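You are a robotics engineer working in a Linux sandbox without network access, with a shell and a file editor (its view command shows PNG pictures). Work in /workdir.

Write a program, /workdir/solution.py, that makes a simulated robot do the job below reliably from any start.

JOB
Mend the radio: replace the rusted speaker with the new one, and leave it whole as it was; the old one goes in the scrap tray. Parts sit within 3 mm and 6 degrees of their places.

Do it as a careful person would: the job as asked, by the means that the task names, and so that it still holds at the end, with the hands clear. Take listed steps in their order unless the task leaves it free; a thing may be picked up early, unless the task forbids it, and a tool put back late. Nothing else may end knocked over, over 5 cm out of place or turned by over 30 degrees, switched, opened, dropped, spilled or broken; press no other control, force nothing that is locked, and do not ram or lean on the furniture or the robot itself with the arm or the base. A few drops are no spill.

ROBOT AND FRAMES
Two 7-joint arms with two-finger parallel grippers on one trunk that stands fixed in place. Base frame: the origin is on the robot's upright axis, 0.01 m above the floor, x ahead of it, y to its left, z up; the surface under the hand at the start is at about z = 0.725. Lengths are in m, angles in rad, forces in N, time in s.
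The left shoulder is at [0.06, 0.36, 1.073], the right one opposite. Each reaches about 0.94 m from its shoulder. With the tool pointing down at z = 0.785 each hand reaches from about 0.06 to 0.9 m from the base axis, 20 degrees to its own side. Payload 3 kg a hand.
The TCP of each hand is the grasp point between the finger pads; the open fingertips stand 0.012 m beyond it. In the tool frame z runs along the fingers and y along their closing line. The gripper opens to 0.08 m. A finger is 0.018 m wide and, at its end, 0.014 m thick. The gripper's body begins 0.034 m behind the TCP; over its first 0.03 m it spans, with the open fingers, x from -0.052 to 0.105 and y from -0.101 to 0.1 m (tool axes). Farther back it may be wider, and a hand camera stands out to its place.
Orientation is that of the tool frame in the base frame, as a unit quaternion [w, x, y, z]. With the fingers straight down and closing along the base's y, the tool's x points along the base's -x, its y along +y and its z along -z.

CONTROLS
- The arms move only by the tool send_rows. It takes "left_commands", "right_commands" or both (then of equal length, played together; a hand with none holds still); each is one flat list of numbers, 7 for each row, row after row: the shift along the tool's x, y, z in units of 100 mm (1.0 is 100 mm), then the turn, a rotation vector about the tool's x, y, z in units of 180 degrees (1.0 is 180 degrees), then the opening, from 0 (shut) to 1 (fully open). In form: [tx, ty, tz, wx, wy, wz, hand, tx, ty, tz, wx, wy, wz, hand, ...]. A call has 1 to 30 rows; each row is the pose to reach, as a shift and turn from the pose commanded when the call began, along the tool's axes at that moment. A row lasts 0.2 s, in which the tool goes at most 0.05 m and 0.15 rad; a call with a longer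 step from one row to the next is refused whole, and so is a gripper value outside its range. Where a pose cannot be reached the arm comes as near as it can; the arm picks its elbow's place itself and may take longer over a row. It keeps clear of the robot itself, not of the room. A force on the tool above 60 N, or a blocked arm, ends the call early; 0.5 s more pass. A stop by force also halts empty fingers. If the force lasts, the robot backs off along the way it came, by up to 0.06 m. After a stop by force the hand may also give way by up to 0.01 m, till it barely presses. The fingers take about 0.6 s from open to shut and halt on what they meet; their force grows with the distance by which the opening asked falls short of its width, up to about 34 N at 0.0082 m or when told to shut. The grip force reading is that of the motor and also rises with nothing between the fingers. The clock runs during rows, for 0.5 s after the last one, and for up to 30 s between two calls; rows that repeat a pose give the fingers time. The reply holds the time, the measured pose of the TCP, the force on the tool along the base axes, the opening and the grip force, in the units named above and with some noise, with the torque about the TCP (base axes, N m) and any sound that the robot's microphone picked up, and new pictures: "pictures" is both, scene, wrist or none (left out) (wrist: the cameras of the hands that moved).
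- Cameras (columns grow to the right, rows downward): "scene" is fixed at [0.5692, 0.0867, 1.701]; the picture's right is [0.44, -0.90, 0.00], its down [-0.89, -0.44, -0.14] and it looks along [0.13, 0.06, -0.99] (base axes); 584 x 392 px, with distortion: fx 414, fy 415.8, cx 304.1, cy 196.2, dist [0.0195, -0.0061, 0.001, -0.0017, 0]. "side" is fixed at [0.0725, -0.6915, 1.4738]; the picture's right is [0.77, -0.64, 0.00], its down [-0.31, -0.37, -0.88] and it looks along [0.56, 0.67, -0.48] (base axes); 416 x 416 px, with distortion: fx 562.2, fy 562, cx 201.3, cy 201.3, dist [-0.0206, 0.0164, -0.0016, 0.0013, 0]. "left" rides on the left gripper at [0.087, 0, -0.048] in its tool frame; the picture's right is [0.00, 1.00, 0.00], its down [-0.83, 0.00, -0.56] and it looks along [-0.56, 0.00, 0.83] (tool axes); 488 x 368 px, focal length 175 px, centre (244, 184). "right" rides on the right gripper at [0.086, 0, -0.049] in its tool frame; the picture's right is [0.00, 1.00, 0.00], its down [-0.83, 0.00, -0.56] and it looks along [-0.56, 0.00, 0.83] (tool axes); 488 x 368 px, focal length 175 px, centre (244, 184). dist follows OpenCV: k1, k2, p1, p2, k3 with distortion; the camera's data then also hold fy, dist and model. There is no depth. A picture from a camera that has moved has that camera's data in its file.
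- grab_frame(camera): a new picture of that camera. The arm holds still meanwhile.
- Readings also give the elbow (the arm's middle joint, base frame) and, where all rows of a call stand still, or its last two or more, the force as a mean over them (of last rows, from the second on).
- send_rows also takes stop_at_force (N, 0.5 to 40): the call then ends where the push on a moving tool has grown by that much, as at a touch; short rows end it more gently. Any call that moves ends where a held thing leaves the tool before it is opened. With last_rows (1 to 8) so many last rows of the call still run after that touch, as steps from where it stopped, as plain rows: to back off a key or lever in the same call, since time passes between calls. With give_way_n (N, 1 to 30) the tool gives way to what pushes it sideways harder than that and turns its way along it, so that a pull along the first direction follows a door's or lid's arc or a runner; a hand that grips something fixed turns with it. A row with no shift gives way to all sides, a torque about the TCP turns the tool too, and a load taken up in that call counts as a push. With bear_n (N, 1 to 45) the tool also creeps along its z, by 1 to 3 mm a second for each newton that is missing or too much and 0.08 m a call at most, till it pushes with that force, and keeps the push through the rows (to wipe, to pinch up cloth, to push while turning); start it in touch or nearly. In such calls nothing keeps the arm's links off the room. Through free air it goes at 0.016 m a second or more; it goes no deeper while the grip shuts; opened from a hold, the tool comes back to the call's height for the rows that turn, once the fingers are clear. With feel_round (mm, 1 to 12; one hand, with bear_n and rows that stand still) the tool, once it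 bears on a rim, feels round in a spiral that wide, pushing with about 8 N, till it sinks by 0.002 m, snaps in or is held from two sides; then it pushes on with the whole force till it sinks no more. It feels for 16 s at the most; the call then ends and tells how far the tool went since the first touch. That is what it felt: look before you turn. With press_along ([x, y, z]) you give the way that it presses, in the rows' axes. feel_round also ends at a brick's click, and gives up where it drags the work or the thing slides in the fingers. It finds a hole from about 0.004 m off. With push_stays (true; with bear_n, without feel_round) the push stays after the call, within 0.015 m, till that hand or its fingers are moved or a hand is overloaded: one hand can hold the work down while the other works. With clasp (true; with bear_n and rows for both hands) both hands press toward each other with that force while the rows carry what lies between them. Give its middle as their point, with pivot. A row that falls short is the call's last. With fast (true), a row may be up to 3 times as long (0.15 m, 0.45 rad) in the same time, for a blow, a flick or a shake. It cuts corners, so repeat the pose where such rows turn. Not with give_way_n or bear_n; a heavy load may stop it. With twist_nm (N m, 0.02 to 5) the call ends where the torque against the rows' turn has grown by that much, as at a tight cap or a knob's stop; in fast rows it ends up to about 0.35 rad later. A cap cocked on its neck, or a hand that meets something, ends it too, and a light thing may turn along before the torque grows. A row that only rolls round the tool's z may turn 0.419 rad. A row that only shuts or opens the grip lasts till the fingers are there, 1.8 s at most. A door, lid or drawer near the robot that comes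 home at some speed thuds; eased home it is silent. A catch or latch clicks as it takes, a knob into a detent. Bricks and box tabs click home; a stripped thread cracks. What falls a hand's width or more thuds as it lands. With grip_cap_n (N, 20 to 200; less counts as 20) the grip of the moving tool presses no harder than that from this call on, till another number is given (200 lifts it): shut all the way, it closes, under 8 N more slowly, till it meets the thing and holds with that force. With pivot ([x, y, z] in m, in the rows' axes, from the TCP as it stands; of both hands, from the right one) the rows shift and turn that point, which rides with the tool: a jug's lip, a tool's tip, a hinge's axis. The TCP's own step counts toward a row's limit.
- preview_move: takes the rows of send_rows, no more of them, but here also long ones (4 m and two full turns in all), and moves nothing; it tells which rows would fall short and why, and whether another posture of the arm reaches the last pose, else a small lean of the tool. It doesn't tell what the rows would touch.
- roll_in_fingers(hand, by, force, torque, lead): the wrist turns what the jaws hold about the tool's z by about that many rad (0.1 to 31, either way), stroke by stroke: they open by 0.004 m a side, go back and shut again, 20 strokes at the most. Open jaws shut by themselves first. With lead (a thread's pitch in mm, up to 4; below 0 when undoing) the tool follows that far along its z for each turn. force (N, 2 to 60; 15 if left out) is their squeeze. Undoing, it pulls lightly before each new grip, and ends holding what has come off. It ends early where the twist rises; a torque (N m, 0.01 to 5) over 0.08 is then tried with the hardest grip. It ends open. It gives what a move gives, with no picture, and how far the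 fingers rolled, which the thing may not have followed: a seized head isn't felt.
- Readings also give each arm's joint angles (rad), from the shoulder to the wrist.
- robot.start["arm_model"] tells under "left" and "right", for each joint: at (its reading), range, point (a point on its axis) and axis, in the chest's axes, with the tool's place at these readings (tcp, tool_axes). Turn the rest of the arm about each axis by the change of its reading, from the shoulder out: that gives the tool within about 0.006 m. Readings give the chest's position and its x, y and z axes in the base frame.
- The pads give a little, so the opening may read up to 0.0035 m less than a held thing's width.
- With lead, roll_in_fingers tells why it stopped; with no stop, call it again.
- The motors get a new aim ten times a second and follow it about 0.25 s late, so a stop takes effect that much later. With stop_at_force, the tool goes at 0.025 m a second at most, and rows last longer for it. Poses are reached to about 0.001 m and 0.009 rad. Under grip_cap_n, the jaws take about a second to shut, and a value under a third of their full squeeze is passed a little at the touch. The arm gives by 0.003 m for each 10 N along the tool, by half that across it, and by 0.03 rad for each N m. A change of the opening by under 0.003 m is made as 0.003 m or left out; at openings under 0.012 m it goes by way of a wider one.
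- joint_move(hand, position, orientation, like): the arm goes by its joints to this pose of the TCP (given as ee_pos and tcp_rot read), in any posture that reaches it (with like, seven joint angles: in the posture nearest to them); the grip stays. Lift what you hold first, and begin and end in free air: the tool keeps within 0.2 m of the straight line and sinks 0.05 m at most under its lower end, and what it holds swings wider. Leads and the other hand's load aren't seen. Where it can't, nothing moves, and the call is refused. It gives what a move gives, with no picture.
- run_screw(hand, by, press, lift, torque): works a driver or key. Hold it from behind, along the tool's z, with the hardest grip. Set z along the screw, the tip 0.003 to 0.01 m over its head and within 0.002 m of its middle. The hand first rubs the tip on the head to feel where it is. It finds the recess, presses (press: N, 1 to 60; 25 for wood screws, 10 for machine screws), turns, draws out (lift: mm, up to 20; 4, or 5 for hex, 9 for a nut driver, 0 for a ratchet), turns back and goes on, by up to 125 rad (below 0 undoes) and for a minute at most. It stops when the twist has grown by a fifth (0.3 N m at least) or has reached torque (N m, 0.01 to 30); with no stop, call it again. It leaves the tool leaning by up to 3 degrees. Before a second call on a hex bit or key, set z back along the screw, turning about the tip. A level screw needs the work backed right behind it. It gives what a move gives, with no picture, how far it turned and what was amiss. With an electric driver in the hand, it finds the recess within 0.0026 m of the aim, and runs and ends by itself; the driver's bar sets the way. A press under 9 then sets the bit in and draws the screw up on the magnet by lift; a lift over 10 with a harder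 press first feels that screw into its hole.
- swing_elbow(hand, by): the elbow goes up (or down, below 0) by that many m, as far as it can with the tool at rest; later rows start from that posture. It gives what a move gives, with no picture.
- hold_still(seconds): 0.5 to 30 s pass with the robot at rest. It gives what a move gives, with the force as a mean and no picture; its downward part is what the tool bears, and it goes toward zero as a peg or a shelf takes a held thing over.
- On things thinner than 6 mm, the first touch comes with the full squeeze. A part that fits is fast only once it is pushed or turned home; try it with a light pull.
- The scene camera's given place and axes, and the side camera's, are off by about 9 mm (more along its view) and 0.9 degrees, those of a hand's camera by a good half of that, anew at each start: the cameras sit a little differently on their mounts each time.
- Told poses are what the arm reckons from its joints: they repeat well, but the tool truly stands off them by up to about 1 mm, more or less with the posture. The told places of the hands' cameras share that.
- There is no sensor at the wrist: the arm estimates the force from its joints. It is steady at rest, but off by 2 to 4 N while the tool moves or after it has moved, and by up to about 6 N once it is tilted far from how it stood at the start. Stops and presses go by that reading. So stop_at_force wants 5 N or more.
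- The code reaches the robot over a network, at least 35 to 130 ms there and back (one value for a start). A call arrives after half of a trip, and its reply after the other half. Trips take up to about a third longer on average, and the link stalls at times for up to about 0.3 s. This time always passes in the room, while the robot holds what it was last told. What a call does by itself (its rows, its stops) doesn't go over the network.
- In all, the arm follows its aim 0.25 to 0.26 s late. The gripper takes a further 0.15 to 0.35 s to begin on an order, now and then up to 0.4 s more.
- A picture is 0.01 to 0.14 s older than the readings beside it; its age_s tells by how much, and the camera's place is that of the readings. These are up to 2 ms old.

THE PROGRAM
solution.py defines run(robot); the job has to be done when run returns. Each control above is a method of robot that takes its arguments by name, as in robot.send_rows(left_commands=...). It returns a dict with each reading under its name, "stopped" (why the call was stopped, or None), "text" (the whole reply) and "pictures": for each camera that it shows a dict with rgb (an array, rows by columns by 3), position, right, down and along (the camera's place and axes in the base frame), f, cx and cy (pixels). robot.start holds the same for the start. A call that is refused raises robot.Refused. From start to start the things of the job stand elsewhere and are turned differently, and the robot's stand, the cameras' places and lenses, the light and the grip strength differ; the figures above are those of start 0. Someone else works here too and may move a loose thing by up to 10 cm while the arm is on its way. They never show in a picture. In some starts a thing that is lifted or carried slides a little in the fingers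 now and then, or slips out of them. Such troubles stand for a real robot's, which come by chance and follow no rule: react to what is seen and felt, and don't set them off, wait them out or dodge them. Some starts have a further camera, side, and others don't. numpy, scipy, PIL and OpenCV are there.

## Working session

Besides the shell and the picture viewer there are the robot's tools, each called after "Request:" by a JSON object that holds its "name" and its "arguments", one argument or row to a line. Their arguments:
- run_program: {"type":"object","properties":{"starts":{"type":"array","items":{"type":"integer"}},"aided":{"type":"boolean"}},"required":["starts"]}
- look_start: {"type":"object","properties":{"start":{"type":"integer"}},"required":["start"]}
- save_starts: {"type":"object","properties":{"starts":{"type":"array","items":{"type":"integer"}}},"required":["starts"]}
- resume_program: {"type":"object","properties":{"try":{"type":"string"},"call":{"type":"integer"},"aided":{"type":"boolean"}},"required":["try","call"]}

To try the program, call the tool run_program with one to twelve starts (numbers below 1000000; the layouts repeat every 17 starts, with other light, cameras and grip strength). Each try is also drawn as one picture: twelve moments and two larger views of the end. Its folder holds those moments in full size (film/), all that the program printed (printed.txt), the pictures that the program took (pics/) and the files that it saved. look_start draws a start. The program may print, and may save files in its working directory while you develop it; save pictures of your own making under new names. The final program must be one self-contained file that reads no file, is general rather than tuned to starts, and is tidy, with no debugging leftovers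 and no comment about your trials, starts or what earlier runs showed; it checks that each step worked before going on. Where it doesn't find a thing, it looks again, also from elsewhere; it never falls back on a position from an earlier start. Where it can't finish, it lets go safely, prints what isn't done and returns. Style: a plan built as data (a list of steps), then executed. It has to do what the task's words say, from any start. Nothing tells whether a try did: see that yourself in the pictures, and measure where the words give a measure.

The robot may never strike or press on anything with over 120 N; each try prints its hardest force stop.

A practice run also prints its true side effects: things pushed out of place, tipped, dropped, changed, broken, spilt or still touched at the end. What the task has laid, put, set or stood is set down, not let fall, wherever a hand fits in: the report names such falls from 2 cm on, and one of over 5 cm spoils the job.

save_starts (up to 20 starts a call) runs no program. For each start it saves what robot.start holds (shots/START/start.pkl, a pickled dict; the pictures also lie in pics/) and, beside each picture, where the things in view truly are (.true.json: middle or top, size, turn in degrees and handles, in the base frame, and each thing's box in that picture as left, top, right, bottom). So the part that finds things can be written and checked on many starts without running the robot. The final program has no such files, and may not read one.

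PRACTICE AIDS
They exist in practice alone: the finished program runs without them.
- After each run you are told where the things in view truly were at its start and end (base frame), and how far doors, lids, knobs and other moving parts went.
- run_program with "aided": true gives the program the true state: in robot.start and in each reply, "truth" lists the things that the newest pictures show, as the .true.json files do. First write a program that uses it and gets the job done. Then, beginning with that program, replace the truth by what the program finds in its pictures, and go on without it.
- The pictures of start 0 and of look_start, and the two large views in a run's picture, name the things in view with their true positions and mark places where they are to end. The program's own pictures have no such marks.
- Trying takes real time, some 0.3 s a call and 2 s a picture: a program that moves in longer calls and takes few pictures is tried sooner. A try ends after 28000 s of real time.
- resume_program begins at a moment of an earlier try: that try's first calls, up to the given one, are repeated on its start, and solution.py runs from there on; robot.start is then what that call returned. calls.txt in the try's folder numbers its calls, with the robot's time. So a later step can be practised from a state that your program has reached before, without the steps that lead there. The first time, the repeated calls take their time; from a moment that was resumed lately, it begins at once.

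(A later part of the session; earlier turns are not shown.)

```bash
cd /workdir; cut -c1-215 runs/023_start5/log.txt | sed 's/  */ /g' | head -150
```

```text
 0 == STEP survey t=0 real 0 cpu 0
 2 lens left [ 0.67 3.81 5.86 -0. -0.03 0.04] [190. 200.5 178. ]
 3 lens right [-0.69 2.12 -6.13 0. 0.07 0.38] [208. 205.5 195. ]
 9 spot_radio v3 0.00 None
 9 spot_radio v4 1.53 ('(781.1 224.0 746.8 y-3.0 t0.0)', 0.96)
 9 spot_radio v5 0.00 None
 15 radio (783.6 222.2 742.3 y-2.6 t0.0) s 0.9927 lens [ 0.7 3.77 5.91 -0.03 -0.08 -0.01] TRUE d[-0.4 -0.9 0.6] yaw+0.4 tilt 0
 15 spot_tray v3 ('(693.8 447.6 734.3 y86.8 t0.0)', array([60.47, 46.15, 22. ]), 'TRUE d[0.8 0.6 1.3] yaw+89.8 tilt 0')
 17 found new speaker (679.9 -19.5 734.3 y-0.0 t0.0) e0.99 c0.59 TRUE d[-0.1 0.5 0.5] yaw+0.0 tilt 0
 17 == STEP choose places t=23 real 20 cpu 4
 17 == STEP make handy new speaker t=23 real 20 cpu 5
 17 == STEP radio to work place t=23 real 20 cpu 5
 19 track v10 radio True (783.5 222.2 742.3 y-2.6 t0.0) single [-0.15 -0.02 0.06 0.05] joint [-0.07 0.01 0.01] e0.86 c0.65 e0.86 c0.65 TRUE d[-0.4 -0.9 0.6] yaw+0.4 tilt 0
 20 settle left 0 [ 0.25 -0.02 0.12 0.08 -0.08 0.1 ] aim [ 0.25 -0.02 0.12 0.08 -0.08 0.1 ] spare 74
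 22 grasp radio left (42, 23, 64, -90, 0) dw 0.4 off [ 0.55 -0.13 0.22]
 24 !! radio to work place: the radio does not lie in the fingers as it should
 28 held v12 radio wide [0.94 0.03 0.71 0.08 0.27 0.16] used [0.9 0.01 0.62 0.04 0.17 0.19] e0.69 c0.40 e0.71 c0.40 TRUE d[-1.1 0.5 0.2] yaw+0.3 tilt 0
 30 let_go radio (668.6 167.4 734.3 y-2.7 t0.0) held at [ 0. -0. -0.52 0. 0.12 0. ] push -4.3
 40 radio (668.9 166.8 732.9 y-2.8 t0.0) s 0.9999 lens [ 0.84 4.43 5.31 0.52 -0.15 0.04] TRUE d[ 0.2 0.1 -0.6] yaw+0.2 tilt 0
 40 == STEP take out clip t=56 real 53 cpu 7
 42 track v17 radio True (669.0 166.7 732.9 y-2.8 t0.0) single [ 0.2 -0.21 0.08 0.09] joint [ 0.07 -0.04 0.04] e0.91 c0.79 e0.92 c0.80 TRUE d[ 0.2 0. -0.6] yaw+0.2 tilt 0
 48 settle right 2 [ 0.15 0.08 0.88 -0.07 -0.07 0.3 ] aim [ 1.52 0.71 2.19 -0.41 -0.06 0.09] spare 49
 49 touch_down right dz 0.3
 55 settle left 5 [ 0.11 -0.07 -0.91 0. -0.15 -0.19] aim [ 0.77 -0.04 -0.19 0.08 -0.13 -0.31] spare 185
 57 grasp clip left (45.6, 1, 26.2, -90, 22) dw 0.2 off [-0.25 0.36 -0.52]
 62 bear_down right 36.2 
 65 text: ['heard: pop']
 69 held v18 clip wide [-1.33 0.04 2.31 -0.02 -1.47 -0.12] used [-1.33 0.04 2.31 -0.02 -1.47 -0.12] e0.74 c0.35 TRUE d[-0.6 -2.9 -1.1] yaw+0.2 tilt 0
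 69 POP clip -4.0
 71 held v19 clip wide [-2.18 -0.13 -0.46 0.07 1.15 0.4 ] used [-2.18 -0.13 -0.46 0.07 1.15 0.4 ] e0.82 c0.34 TRUE d[-1.3 -4.8 -1.7] yaw-0.2 tilt 2
 73 let_go clip (596.9 367.9 732.9 y-2.6 t0.0) held at [ 0. 0. -0.99 -0.06 -0.25 0. ] push 2.2
 76 track v20 clip True (597.6 371.7 732.9 y-3.0 t0.0) single [ 0.49 3.77 0.05 -0.41] joint [ 0.49 3.85 -0.41] e0.97 c0.74 e0.97 c0.76 TRUE d[-0.4 -1.3 -0.3] yaw-0.0 tilt 0
 76 == STEP take out battery t=110 real 112 cpu 8
 78 track v21 radio True (669.7 166.5 732.9 y-2.7 t0.0) single [ 0.79 -0.22 0.06 0.07] joint [ 0.79 -0.22 0.07] e0.90 c0.79 e0.90 c0.80 TRUE d[-0.1 -0.2 -0.6] yaw+0.3 tilt 0
 83 settle left 1 [-0.01 -0.31 -0.98 0.29 -0.09 -0.05] aim [ 0.69 -0.55 -0.86 0.49 -0.15 -0.09] spare 182
 84 touch_down left dz -0.6
 86 settle right 1 [ 0.34 -0.19 0.11 0.12 0.2 -0. ] aim [ 0.98 -1.26 0.21 0.2 0.34 -0.01] spare 56
 88 grasp battery right (-15, 5, 58, 90, 15) dw -0.5 off [ 0.26 -0.39 0.24]
 92 bear_down left 37.1 
 95 text: ['heard: pop']
 99 held v22 battery wide [ 0.5 -0.07 -1.44 0.02 -0.69 0.34] used [ 0.5 -0.07 -1.44 0.02 -0.69 0.34] e0.82 c0.84 TRUE d[ 0.4 -1.3 0.8] yaw-0.0 tilt 0
 99 POP battery -4.3
 101 held v23 battery wide [ 0.18 -0.02 -0.04 -0.01 -0.06 0.12] used [ 0.11 -0.02 -0.01 -0. -0.04 0.11] e0.78 c0.79 e0.78 c0.79 TRUE d[-0. -1. 1.5] yaw+0.3 tilt 1
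 103 let_go battery (602.4 -6.5 732.9 y-2.6 t0.0) held at [0. 0. 0.85 0.64 0.06 0. ] push 3.5
 106 track v24 battery True (602.0 -6.7 732.9 y-2.0 t0.0) single [-0.39 -0.18 0.13 0.64] joint [-0.37 -0.27 0.6 ] e0.59 c0.92 e0.59 c0.92 TRUE d[ 0. -1.7 -0.5] yaw+0.0 tilt 0
 106 == STEP take out chassis t=158 real 155 cpu 9
 108 track v25 radio True (669.8 166.9 732.9 y-3.1 t0.0) single [ 0.03 0.47 0.11 -0.41] joint [ 0.02 0.43 -0.41] e0.93 c0.79 e0.93 c0.79 TRUE d[ 0.3 0.2 -0.6] yaw-0.1 tilt 0
 115 settle right 3 [ 0.09 -0.4 -0.62 -0.01 0.23 0.06] aim [ 1.15 -1.93 -0.4 0.04 0.5 0.05] spare 71
 116 touch_down right dz -0.3
 122 settle left 5 [ 0.86 0.18 -0.26 0.07 -0.01 0.2 ] aim [ 0.49 -0.92 0.26 0.26 -0.32 0.38] spare 181
 124 grasp chassis left (47, 7, 28, -90, 25) dw 0.4 off [-0.07 0.32 -0.37]
 129 bear_down right 36.9 
 134 text: ['heard: pop']
 138 held v26 chassis wide [ 0.33 0.04 -0.85 -0.03 3.26 0.05] used [ 0.33 0.04 -0.85 -0.03 3.26 0.05] e0.97 c0.72 TRUE d[-0.4 0.7 0.7] yaw-0.1 tilt 3
 138 POP chassis -12.1
 140 held v27 chassis wide [-0.04 0.01 -0.01 0. -0.12 -0. ] used [-0.02 0.01 -0.02 0. -0.02 -0.01] e1.00 c0.63 e1.00 c0.63 TRUE d[-0.6 0.6 -0. ] yaw-0.2 tilt 0
 142 let_go chassis (676.3 609.1 732.9 y-2.3 t0.0) held at [ 0. 0. 0.2 0.48 -0.01 -0. ] push 1.0
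 145 track v28 chassis True (676.4 607.9 732.9 y-2.2 t0.0) single [ 0.05 -1.47 0.26 0.11] joint [ 0.08 -1.19 0.06] e0.98 c0.82 e0.98 c0.82 TRUE d[ 0.4 -0.1 -0.2] yaw-0.2 tilt 0
 145 == STEP take out can t=212 real 208 cpu 10
 147 track v29 radio True (669.8 167.9 732.9 y-3.1 t0.0) single [ 0. 1. -0.04 0.04] joint [0.01 1. 0.04] e0.91 c0.65 e0.91 c0.66 TRUE d[-0.6 0.2 -0.6] yaw-0.1 tilt 0
 147 track v29 can True (669.8 167.4 751.7 y-3.0 t0.0) single [-0. -0.49 0.02 0.07] joint [-0.02 -0.49 0.06] e0.87 c0.81 e0.85 c0.81 TRUE d[-0.2 -0.6 -0.9] yaw-0.0 tilt 0
 153 settle left 5 [ 0.41 0.17 0.45 0.11 -0.12 0.04] aim [ 1.45 -1. -2.26 0.44 0.19 0.16] spare 161
 155 grasp can left (0, 0.5, 33.8, 0, 0) dw 0.4 off [0.24 0.88 0.18]
 157 held v30 can wide [ 1.34 -0.01 -1.78 0.02 1.33 -0.1 ] used [ 1.34 -0.01 -1.78 0.02 1.33 -0.1 ] e0.93 c0.79 TRUE d[-1.8 -0.3 1.5] yaw+0.1 tilt 0
 159 held v31 can wide [-0.4 0.03 0.28 0.02 -0.34 -0.04] used [-0.04 0.01 0.01 0. 0.01 -0.06] e0.99 c0.69 e0.94 c0.66 TRUE d[-2.2 -0.3 1.4] yaw-0.2 tilt 2
 161 let_go can (781.6 393.8 732.9 y-2.2 t0.0) held at [ 0. -0. 2.09 0.23 -0.5 -0. ] push 0.9
 164 track v32 can True (782.6 393.1 732.9 y-2.5 t0.0) single [ 1.02 -0.62 0.04 -0.39] joint [ 0.98 -0.62 -0.26] e0.95 c0.81 e0.95 c0.78 TRUE d[-0.4 -0.9 -0.8] yaw-0.5 tilt 0
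 164 == STEP take out board t=236 real 226 cpu 11
 166 track v33 radio True (670.0 167.9 732.9 y-3.0 t0.0) single [ 0.16 0.01 -0.09 0.06] joint [0.19 0.01 0.05] e0.91 c0.73 e0.91 c0.73 TRUE d[-0.5 0.2 -0.6] yaw-0.0 tilt 0
 166 track v33 board True (669.5 166.6 749.7 y-3.1 t0.0) single [-0.42 -1.34 0.08 -0.12] joint [-0.5 -1.36 -0.12] e0.88 c0.83 e0.88 c0.83 TRUE d[-0.5 -0.4 -0.9] yaw-0.1 tilt 0
 169 settle left 2 [ 0.04 0.16 -0.36 -0.11 0. 0.06] aim [ 1.29 -0.59 -2.14 -0.03 0.32 0.13] spare 160
 171 grasp board left (0, 2, 28.2, 0, 0) dw -0.5 off [0.06 0.66 0.77]
 173 held v34 board wide [-0.48 0.12 -0.71 -0.11 0.81 -0.13] used [-0.67 0.19 -0.56 -0.04 0.27 -0.09] e0.89 c0.78 e0.88 c0.75 TRUE d[-0.3 0.1 -0.2] yaw-0.0 tilt 1
 175 held v35 board wide [-0.02 -0.09 -0.05 0.03 0.33 0.09] used [-0.03 -0.11 -0.04 0.01 0.14 0.11] e0.90 c0.78 e0.91 c0.77 TRUE d[-0.4 -0.5 -0.8] yaw-0.8 tilt 1
 177 let_go board (813.1 505.2 732.9 y-2.8 t0.0) held at [-0. 0. -0.23 -0.08 -0.06 0. ] push -0.2
 180 track v36 board True (812.8 504.5 732.9 y-2.4 t0.0) single [-0.41 -0.7 -0.25 0.4 ] joint [-0.33 -0.71 0.41] e0.98 c0.87 e0.99 c0.86 TRUE d[-0.2 -0.5 0.2] yaw-0.4 tilt 0
 180 == STEP take out ring t=259 real 245 cpu 12
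 182 track v37 radio True (670.2 167.7 732.9 y-3.0 t0.0) single [ 0.19 -0.17 -0.06 0.01] joint [ 0.21 -0.17 0.01] e0.90 c0.79 e0.89 c0.79 TRUE d[-0.3 -0. -0.6] yaw-0.0 tilt 0
 182 track v37 ring True (668.4 136.9 739.8 y-3.0 t0.0) single [-0.21 0.16 0.04 -0. ] joint [-0.23 0.16 -0. ] e0.96 c0.63 e0.96 c0.62 TRUE d[-0.6 -0.1 -0.4] yaw+0.0 tilt 0
 188 settle left 5 [-0.31 1.17 0.4 -0.23 -0.11 0.16] aim [ 1.48 -0. -2.17 0.02 0.21 0.32] spare 150
 190 grasp ring left (0, 1.8, 30, 0, 0) dw -0.2 off [-0.15 0.46 -0.1 ]
 192 held v38 ring wide [-2.05 0.16 1.03 -0.01 -1.89 -0. ] used [-2.05 0.16 1.03 -0.01 -1.89 -0. ] e0.91 c0.83 TRUE d[ 1.5 -0.6 -1.5] yaw+0.0 tilt 0
 194 held v39 ring wide [ 2.47 -0.13 -1.68 -0.01 1.19 0.01] used [ 2.47 -0.13 -1.68 -0.01 1.19 0.01] e0.95 c0.74 TRUE d[-0.8 -0.6 -0.1] yaw+0.0 tilt 2
 196 let_go ring (589.5 264.7 732.9 y-2.6 t0.0) held at [ 0. 0. 0.56 0.34 -0.12 -0. ] push 1.6
 199 track v40 ring True (589.9 264.3 732.9 y-2.6 t0.0) single [ 0.53 -0.38 0.05 0. ] joint [ 0.5 -0.38 0. ] e0.97 c0.90 e0.97 c0.90 TRUE d[-0.1 -0.7 -0.3] yaw+0.0 tilt 0
 199 == STEP scrap old speaker t=282 real 263 cpu 13
 201 track v41 radio True (670.0 167.9 732.9 y-3.0 t0.0) single [-0.34 0.21 -0.19 0.07] joint [-0.29 0.22 0.06] e0.90 c0.81 e0.90 c0.81 TRUE d[-0.6 0.2 -0.6] yaw+0.0 tilt 0
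 201 track v41 old speaker True (668.5 137.1 735.8 y-3.0 t0.0) single [0.2 0.19 0.01 0. ] joint [ 0.18 0.2 -0. ] e0.92 c0.90 e0.93 c0.90 TRUE d[-0.5 0.1 -1. ] yaw+0.0 tilt 0
 204 settle left 2 [ 0.06 0.09 -0.25 -0.11 0. 0.1 ] aim [ 1.63 -1.12 -0.62 0.14 0.56 0.23] spare 150
 206 grasp old speaker left (0, 4, 21.7, 0, 0) dw -0.1 off [-0.35 -0.09 0.79]
 208 held v42 old speaker wide [ 3.51 0.01 -1.03 -0. -6.17 -0. ] used [ 3.51 0.01 -1.03 -0. -6.17 -0. ] e0.72 c0.89 TRUE d[-2.8 -0.8 1.1] yaw+0.0 tilt 0
 210 spot_tray v43 ('(690.0 446.0 732.9 y90.0 t0.0)', array([60., 44., 22.]), 'TRUE d[-3. -1. -0.1] yaw-87.0 tilt 0')
 212 held v44 old speaker wide [-3.2 0.05 0.95 0. 5.09 0.01] used [-3.2 0.05 0.95 0. 5.09 0.01] e0.76 c0.94 TRUE d[ 0.1 -0.9 -0.6] yaw+0.0 tilt 6
 214 let_go old speaker (691.7 446.3 736.9 y0.3 t0.0) held at [ 0. 0. 0.27 0.46 -0.28 -0. ] push 0.2
 218 track v45 old speaker True (691.4 446.9 736.9 y0.3 t0.0) single [-0.28 0.64 0.04 -0. ] joint [-0.28 0.64 -0. ] e0.93 c0.97 e0.93 c0.97 TRUE d[-0.6 -1.1 -0.9] yaw+0.0 tilt 0
 218 == STEP put in new speaker t=307 real 281 cpu 14
 220 track v46 new speaker True (678.3 -19.9 734.3 y-3.0 t0.0) single [-1.53 -0.47 -0.01 -0. ] joint [-1.53 -0.47 -0. ] e0.98 c0.61 e0.98 c0.61 TRUE d[-1.7 0.1 0.5] yaw+0.0 tilt 0
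 226 settle left 5 [-0.06 -0.58 -0.35 -0.11 0. -0.13] aim [ 2.29 -0.84 -1.95 -0.02 0.4 -0.19] spare 73
 228 grasp new speaker left (0, 4, 21.7, 0, 0) dw -0.4 off [ 0.04 -0.68 0.29]
 230 held v47 new speaker wide [-0.97 -0.01 0.95 -0. -1.09 -0. ] used [ 0.05 -0.03 0.08 0. 0.01 -0. ] e0.90 c0.61 e0.90 c0.61 TRUE d[-1.9 -0.3 0.6] yaw+0.0 tilt 0
 232 held v48 new speaker wide [-1.16 -0.02 1. -0. -1.38 -0. ] used [-1.16 -0.02 1. -0. -1.38 -0. ] e0.87 c0.62 TRUE d[ 0.9 0.4 -0.4] yaw+0.0 tilt 0
 232 track v48 radio True (669.8 167.5 732.9 y-3.0 t0.0) single [-0.13 -0.44 -0.03 0.01] joint [-0.12 -0.43 0.01] e0.91 c0.72 e0.91 c0.72 TRUE d[-0.8 -0.2 -0.6] yaw+0.0 tilt 0
 239 settle left 5 [ 0.25 0.35 0.57 0.19 -0.13 0.09] aim [ 1.55 -0.19 -0.94 0.49 0.29 0.18] spare 146
 240 lower_into new speaker True touch at [ 1.17 -0.37 0.16 0.08 0.02 0.09]
 240 let_go new speaker (668.2 136.3 735.9 y-3.0 t0.0) held at [ 1.17 -0.37 0.16 0.08 0.02 0.09] push 0.5
 244 track v49 radio True (669.5 167.6 732.9 y-3.2 t0.0) single [-0.31 0.02 -0.18 -0.22] joint [-0.32 0.06 -0.22] e0.87 c0.78 e0.87 c0.79 TRUE d[-0.9 -0.1 -0.6] yaw-0.2 tilt 0
 244 track v49 new speaker True (668.9 135.8 735.9 y-3.2 t0.0) single [ 1.2 -0.45 0.03 -0. ] joint [ 1.2 -0.44 -0. ] e1.00 c0.57 e1.00 c0.57 TRUE d[-1.1 -0.2 -0.9] yaw+0.0 tilt 0
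 244 == STEP put in ring t=336 real 302 cpu 15
 246 track v50 ring True (589.9 264.4 732.9 y-3.2 t0.0) single [-0.01 0.25 0.03 0. ] joint [-0.02 0.12 0. ] e0.97 c0.90 e0.97 c0.90 TRUE d[-0.1 -0.6 -0.3] yaw+0.0 tilt 0
 248 settle left 1 [ 0.09 0.33 -0.04 0.16 0.21 -0.06] aim [ 1.46 -0.42 -0.03 0.28 0.35 -0.09] spare 285
 250 grasp ring left (0, 1.8, 30, 0, 10) dw -0.2 off [ 0.15 0.23 -0.26]
 252 held v51 ring wide [-2.27 -0.08 1.64 -0.01 -2.33 0.01] used [-2.27 -0.08 1.64 -0.01 -2.33 0.01] e0.92 c0.71 TRUE d[ 2. -0.7 -0.8] yaw+0.0 tilt 0
 254 held v52 ring wide [-0.06 -0.01 -0.44 0.01 4.53 -0.01] used [-0.06 -0.01 -0.44 0.01 4.53 -0.01] e0.83 c0.67 TRUE d[ 1.9 -0. -1.1] yaw+0.0 tilt 2
 254 track v52 radio True (670.1 167.2 732.9 y-2.9 t0.0) single [ 0.71 -0.37 0.09 0.22] joint [ 0.68 -0.36 0.23] e0.92 c0.77 e0.92 c0.78 TRUE d[-0.5 -0.5 -0.6] yaw+0.1 tilt 0
 261 settle left 5 [-0.09 0.84 0.17 0.54 -0.03 -0.11] aim [ 1.8 -0.2 -0.36 0.37 0.33 -0.09] spare 186
 262 lower_into ring True touch at [ 0.77 -0.63 -0.47 0.55 0.03 0.01]
 262 let_go ring (669.7 135.4 739.9 y-2.9 t0.0) held at [ 0.77 -0.63 -0.47 0.55 0.03 0.01] push 0.8
 266 track v53 radio True (669.9 166.8 732.9 y-3.0 t0.0) single [-0.23 -0.43 0.05 -0.06] joint [-0.22 -0.44 -0.06] e0.92 c0.84 e0.92 c0.84 TRUE d[-0.7 0. -0.6] yaw-0.0 tilt 0
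 266 track v53 ring True (667.9 135.1 739.9 y-3.0 t0.0) single [-1.54 0.03 0.04 0. ] joint [-1.55 0.04 0. ] e0.99 c0.56 e0.99 c0.56 TRUE d[-0.1 -0.9 -0.3] yaw+0.0 tilt 0
 266 == STEP put in board t=362 real 323 cpu 16
 268 track v54 board True (812.7 504.4 732.9 y-2.4 t0.0) single [ 0.09 -0.21 0.03 0.02] joint [-0.03 -0.1 -0.02] e0.96 c0.89 e0.93 c0.87 TRUE d[-0.3 -0.6 0.2] yaw-0.4 tilt 0
 274 settle left 5 [-0.15 -0.25 -0.19 0. 0.11 0.21] aim [ 1.01 -0.91 1.53 0.09 0.59 0.37] spare 32
 276 grasp board left (0, 2, 28.2, 0, 0) dw -0.5 off [ 0.24 -0.37 0.05]
 278 held v55 board wide [-0.42 -0.09 0.3 0.21 0.66 -0.34] used [-0.27 -0.31 0.22 0.08 0.21 -0.31] e0.78 c0.82 e0.79 c0.81 TRUE d[ 0.2 -1.5 -0.6] yaw-0.2 tilt 0
 280 held v56 board wide [-0.07 0.11 0.08 0.06 0.48 -0.13] used [-0.07 0.07 0.06 0.02 0.21 -0.13] e0.90 c0.82 e0.89 c0.81 TRUE d[-0.4 -1. -0.4] yaw+0.1 tilt 1
 280 track v56 radio True (670.1 166.9 732.9 y-2.9 t0.0) single [0.18 0.15 0.02 0.12] joint [0.17 0.15 0.13] e0.94 c0.67 e0.94 c0.66 TRUE d[-0.6 0.2 -0.6] yaw+0.1 tilt 0
 287 settle left 5 [ 0.67 -0.7 -0.48 0.14 -0.08 0. ] aim [ 2.31 -0.52 -0.88 0.39 0.15 0.25] spare 163
 288 lower_into board True touch at [0.97 0.35 0.13 0.14 0.07 0. ]
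 288 let_go board (670.1 166.9 749.9 y-2.9 t0.0) held at [0.97 0.35 0.13 0.14 0.07 0. ] push 0.4
 292 track v57 radio True (670.2 167.6 732.9 y-3.2 t0.0) single [ 0.44 0.79 -0.11 -0.15] joint [ 0.05 0.75 -0.36] e0.86 c0.63 e0.87 c0.62 TRUE d[-0.2 -0.1 -0.6] yaw-0.2 tilt 0
 292 track v57 board True (670.5 168.2 749.9 y-3.3 t0.0) single [ 0.34 0.55 0.08 -0.08] joint [ 0.32 0.54 -0.08] e0.73 c0.64 e0.73 c0.64 TRUE d[-0.5 0.2 -0.8] yaw-0.3 tilt 0
 292 == STEP put in can t=393 real 349 cpu 17
 294 track v58 can True (782.5 393.2 732.9 y-2.4 t0.0) single [-0.31 0.16 0.03 -0.12] joint [-0.06 0.07 0.07] e0.87 c0.84 e0.86 c0.84 TRUE d[-0.5 -0.8 -0.8] yaw-0.4 tilt 0
 297 settle left 2 [-0.01 0.22 0.31 -0.12 -0.11 0.15] aim [ 1.7 -0.8 1.72 0.21 0.36 0.37] spare 75
 300 !! put in can: the fingers missed the can
 304 track v59 can False (782.5 393.2 732.9 y-2.4 t0.0) single [-7.58 12. -0. 0.01] joint [-0. 0. 0.] e0.00 c0.00 TRUE d[-86.5 26.2 -0.8] yaw+0.6 tilt 0
 306 found can (866.9 365.7 732.9 y-179.7 t0.0) e0.99 c0.78 e0.99 c0.73 e0.99 c0.79 e0.40 c0.62 e1.00 c0.79 e0.50 c0.58 TRUE d[-2.1 -1.3 -0.8] yaw+3.3 tilt 0
 306 !! put in can: no hand can get at the can
 308 !! put in can: no hand can get at the can
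 310 !! put in can: no hand can get at the can
 312 !! Not done: put in can, put in chassis, put in battery, put in clip, radio to holder, clear hands
```

```bash
cd /workdir && ls && wc -l src/*.py dev/*.py && cat mkdev.sh && cat src/a_geom.py src/b_shapes.py
```

```text
__pycache__
dev
mk.sh
mkdev.sh
pics
runs
shots
solution.py
src
start0
tmp
tools.py
  182 src/a_geom.py
   79 src/b_shapes.py
  253 src/c_vision.py
   99 src/d_arm.py
  266 src/e_bench.py
  436 src/f_job.py
  116 dev/dims.py
   18 dev/e1.py
   29 dev/e2.py
   52 dev/e3.py
   16 dev/e3a.py
   11 dev/e3b.py
   13 dev/e3c.py
    8 dev/e3d.py
    9 dev/e3e.py
   12 dev/e3f.py
    9 dev/e3g.py
   11 dev/e3h.py
   20 dev/f1.py
   28 dev/f2.py
   27 dev/f3.py
   21 dev/f4.py
   79 dev/lib.py
   84 dev/log.py
   37 dev/vis.py
 1915 total
#!/bin/bash
cd /workdir; cat src/[a-z]_*.py dev/log.py "$@" > solution.py; python3 -m py_compile solution.py
import itertools
from collections import Counter, namedtuple
from functools import cached_property

import cv2
import numpy as np
from numpy.linalg import inv, norm
from scipy.spatial.transform import Rotation


# ---------------------------------------------------------------- geometry

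def motion(steps):
    """Poses for shifts and rotation vectors, given as [..., 6]."""
    steps = np.asarray(steps, float)
    poses = np.zeros(steps.shape[:-1] + (4, 4))
    poses[..., :3, :3] = Rotation.from_rotvec(steps[..., 3:], degrees=True).as_matrix()
    poses[..., :3, 3] = steps[..., :3]
    poses[..., 3, 3] = 1
    return poses


def steps_of(pose):
    turn = Rotation.from_matrix(pose[:3, :3]).as_rotvec(degrees=True)
    return np.concatenate([pose[:3, 3], turn])


def at(x=0, y=0, z=0, yaw=0):
    return motion([x, y, z, 0, 0, yaw])


def raised(pose, height):
    return at(z=height) @ pose


def between(first, last, share):
    return first @ motion(share * steps_of(inv(first) @ last))


def level(pose, z):
    return at(*pose[:2, 3], z, yaw_of(pose))


def apart(first, last):
    """The distance and the angle between two poses."""
    steps = steps_of(inv(first) @ last)
    return norm(steps[:3]), norm(steps[3:])


def yaw_of(pose):
    return np.degrees(np.arctan2(-pose[0, 1], pose[1, 1]))


def tilt_of(pose):
    return np.degrees(np.arccos(np.clip(pose[2, 2], -1, 1)))


def wrap(angle, period=360):
    return (angle + period / 2) % period - period / 2


def carry(pose, points):
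    return points @ np.swapaxes(pose[..., :3, :3], -1, -2) + pose[..., None, :3, 3]


def unit(vectors):
    return vectors / (norm(vectors, axis=-1, keepdims=True) + 1e-9)


def pointing_down(yaw=0, lean=0):
    """The tool's orientation; with a lean the wrist tips over toward the camera's side."""
    return at(yaw=yaw) @ motion([0, 0, 0, 0, 180 - lean, 0])


# ---------------------------------------------------------------- shapes

Solid = namedtuple('Solid', 'low high colour bevel round')
MIRRORING = ('silver', 'rust')  # of a thin metal plate, only the top face stands out


def box(x, y, z, colour, bevel=0.0):
    """A block; an extent is a (from, to) pair or a half width."""
    spans = np.array([(-e, e) if np.isscalar(e) else e for e in (x, y, z)], float)
    return Solid(spans[:, 0], spans[:, 1], colour, bevel, False)


def drum(radius, z, colour, bevel=0.0):
    return box(radius, radius, z, colour, bevel)._replace(round=True)


def corners_of(block):
    return np.array(list(itertools.product(*zip(block.low, block.high))))


def edges_of(solid, spacing=2.5):
    """Points along a solid's edges, each with the normals of the two faces that meet there."""
    ends = {-1: solid.low, 1: solid.high}
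    axes = np.eye(3)
    if solid.round:
        radius = solid.high[0]
        for angle in np.linspace(0, 2 * np.pi, int(9 * radius / spacing), endpoint=False):
            out = np.array([np.cos(angle), np.sin(angle), 0])
            for side, end in ends.items():
                yield radius * out + end[2] * axes[2], out, side * axes[2]
        return
    for along, side_a, side_b in itertools.product(range(3), ends, ends):
        a, b = (along + 1) % 3, (along + 2) % 3
        first, last = solid.low[along] + solid.bevel + 1, solid.high[along] - solid.bevel - 1
        for place in np.linspace(first, last, max(0, int((last - first) / spacing + 1))):
            point = place * axes[along] + ends[side_a][a] * axes[a] + ends[side_b][b] * axes[b]
            yield point, side_a * axes[a], side_b * axes[b]


def enter(solid, origin, rays):
    """How far along each ray a solid begins, and through which axis's face."""
    rays = np.where(np.abs(rays) < 1e-9, 1e-9, rays)
    ends = np.stack([(solid.low - origin) / rays, (solid.high - origin) / rays])
    near, far = ends.min(0), ends.max(0)
    if solid.round:
        a, b = (rays[:, :2] ** 2).sum(1), rays[:, :2] @ origin[:2]
        square = b * b - a * (origin[:2] @ origin[:2] - solid.high[0] ** 2)
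        half = np.sign(square) * np.sqrt(np.abs(square))
        near[:, :2], far[:, :2] = ((-b - half) / a)[:, None], ((-b + half) / a)[:, None]
    start = near.max(1)
    return np.where((start < far.min(1)) & (start > 0), start, np.inf), near.argmax(1)


class Shape:
    def __init__(self, *solids):
        self.solids = solids
        rows = [(corner, a, b, [solid.bevel]) for solid in solids for corner, a, b in edges_of(solid)
                if solid.colour not in MIRRORING or solid.high[2] - solid.low[2] > 5 or a[2] + b[2] > 0]
        self.corner, self.face_a, self.face_b, self.bevel = map(np.array, zip(*rows))
        self.low = np.min([solid.low for solid in solids], 0)
        self.high = np.max([solid.high for solid in solids], 0)
        self.colour, self.round = solids[0].colour, solids[0].round


class Thing:
    """A shape that lies in the room, or rides on a carrier: an arm or another thing."""

    def __init__(self, shape, pose, scale=1.0, name=''):
        self.shape, self.offset, self.scale, self.name = shape, pose, scale, name
        self.carrier = None
        self.lost = False
        self.sightings = []  # since it was last touched

    @property
    def pose(self):
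        return self.carrier.pose @ self.offset if self.carrier else self.offset

    @property
    def frame(self):
        return self.pose @ np.diag([self.scale] * 3 + [1])

    @property
    def points(self):
        return carry(self.frame, self.shape.corner[::3])

    def put(self, pose, carrier=None):
        self.carrier = carrier
        self.offset = inv(carrier.pose) @ pose if carrier else pose

    def moved_to(self, pose):
        return Thing(self.shape, pose, self.scale, self.name)


def cast(eye, rays, things):
    """For each ray from the eye: how far off it meets a thing, and that face's colour and axis."""
    reach = np.full(len(rays), 1e6)
    colour = np.full(len(rays), 'table', dtype='U8')
    face = np.full(len(rays), 2)
    for thing in things:
        back = inv(thing.frame)
        origin, local = back[:3, :3] @ eye + back[:3, 3], rays @ back[:3, :3].T
        for solid in thing.shape.solids:
            start, axis = enter(solid, origin, local)
            nearer = start < reach
            reach[nearer], colour[nearer], face[nearer] = start[nearer], solid.colour, axis[nearer]
    return reach, colour, face


# The radio's frame: x across it, y toward the antenna, z up from under the middle of its cavity.
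# These are its proportions; its size is measured.
HOUSING = Shape(
    box(30.5, 70.5, (0.5, 3), 'black'),
    box((-31.6, -30), (-71.4, 73), (0, 38.4), 'black', 1.2),
    box((30, 31.6), (-71.4, 73), (0, 38.4), 'black', 1.2),
    box(31.6, (-71.4, -70), (0, 38.4), 'black', 1.2),
    box(31.7, (69.7, 91.3), (0, 51.8), 'black', 3),
    box(5.8, (76.7, 84.6), (51.8, 59), 'black', 0.6),
    box((12.5, 24.7), (103, 178), (20.6, 32.8), 'black', 6),
    box((-34.4, -31), (-0.1, 30), (24.6, 34.3), 'orange', 0.7),
    box(19.9, (18.3, 56), (6.4, 8.4), 'silver'),
    box((-31.7, -31.6), (-56.8, -15.5), (23.7, 33.2), 'silver'))
CLIP = Shape(
    box(13.05, (-55.7, 35.5), (0, 2.8), 'orange', 0.5),
    box(13.1, (35.5, 55.7), (0, 11.8), 'orange', 1))
BATTERY = Shape(box(29.1, 44, (0, 17.3), 'grey', 3.1))
CHASSIS = Shape(
    box(29.15, 68.8, (0, 3), 'silver', 0.4),
    box(14, (20.2, 57.2), (1, 20), 'silver', 1.5))
CAN = Shape(box(13.8, 16.9, (0, 10.8), 'brass'))
BOARD = Shape(
    box(28.4, 61, (0, 2), 'green'),
    box(22.4, 68.2, (0, 2), 'green'),
    box(11.15, 14.3, (1, 10.7), 'black', 0.8))
RING = Shape(
    drum(20.4, (0, 1.8), 'silver', 0.3),
    drum(15.05, (1.8, 9.6), 'silver', 0.3),
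    drum(11.7, (9.55, 9.65), 'any'))
NEW_SPEAKER, OLD_SPEAKER = (Shape(drum(20.3, (0, 4), colour), drum(11, (4, 12.5), colour))
                            for colour in ('silver', 'rust'))
HOLDER = Shape(
    box(45.1, 107.3, (-8, 0), 'blue', 1),
    box((-44.5, -32.9), 50.4, (0, 13.9), 'blue', 1),
    box((32.9, 44.5), 50.4, (0, 13.9), 'blue', 1),
    box(25.3, (-84.5, -72.4), (0, 6.1), 'blue', 1),
    box(25.3, (92.4, 104.8), (0, 6.1), 'blue', 1))

# One finger in the tool's frame, y counted from its pad: what it hides, and its sharp edges.
FINGER = Shape(
    box(10, (-1, 15.5), (-8, 10), 'hand'),
    box(10, (7, 22), (-15, -5), 'hand'),
    box(10, (10, 28), (-23, -14), 'hand'),
    box(12, (6, 32), (-40, -22), 'hand'))
FINGER_EDGES = [
    ((9, 9.1, -5), (9, 9.1, 7.5)), ((9, 14, -5), (9, 14, 7.5)), ((9, 1, 9), (9, 13, 9)),
    ((-9, 1, -5.9), (-9, 7, -5.9)), ((-7, 8.4, -5.9), (7, 8.4, -5.9)),
    ((9, 16.4, -8), (9, 25.1, -21)), ((-9, 8.6, -8), (-9, 15.35, -21))]
FINGER_WHITE = [(11.5, -3), (11.5, 0), (11.5, 3), (11.5, 6), (15, -10), (18, -14), (20, -17)]
CAMERA_PLACE, CAMERA_ELEVATION = np.array([87, 0, -48]), 56

TABLE_HEIGHT = 733  # a first guess
TRAY_FLOOR, TRAY_RIM = 4, 22
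LEDGE_DISTANCE = 32.2  # from the speaker's middle
LOOKOUTS = np.array([(690, 540), (690, 270), (670, 0)])

# y: where along the thing; floor: the height on it that the fingertips stay above; yaw: the tool's.
Grip = namedtuple('Grip', 'y floor width yaw lean')
# A snap fit is pulled by one hand's grip while the other's fingers, so far apart, hold the radio down.
Hold = namedtuple('Hold', 'puller pull down')
# home: y and z in the radio; entry: how far above that its guides begin; base: the part it fits over.
Part = namedtuple('Part', 'shape home entry grip hold base', defaults=(None, None))

RADIO_GRIP = Grip(42, 23, 64, -90, 0)
PARTS = {
    'clip': Part(CLIP, (35.3, 52), 7, Grip(45.6, 3, 20.2, 0, 0),
                 Hold('left', Grip(45.6, 1, 26.2, -90, 22), Grip(0, 52, 34, 90, 25))),
    'battery': Part(BATTERY, (-24.6, 34.7), 17, Grip(0, 5, 58, -90, 0),
                    Hold('right', Grip(-15, 5, 58, 90, 15), Grip(41, 51.8, 0, -90, 30))),
    'chassis': Part(CHASSIS, (0, 31.8), 7, Grip(33, 7.2, 28, -90, 0),
                    Hold('left', Grip(47, 7, 28, -90, 25), Grip(-18, 39, 49, 90, 35))),
    'can': Part(CAN, (0, 19), 9, Grip(0, 0.5, 33.8, 0, 0), base='board'),
    'board': Part(BOARD, (0, 17), 22, Grip(0, 2, 28.2, 0, 0)),
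    'ring': Part(RING, (-31.3, 7), 9, Grip(0, 1.8, 30, 0, 0), base='new speaker'),
    'old speaker': Part(OLD_SPEAKER, (-31.3, 3), 5, Grip(0, 4, 21.7, 0, 0)),
    'new speaker': Part(NEW_SPEAKER, (-31.3, 3), 5, Grip(0, 4, 21.7, 0, 0)),
}
```

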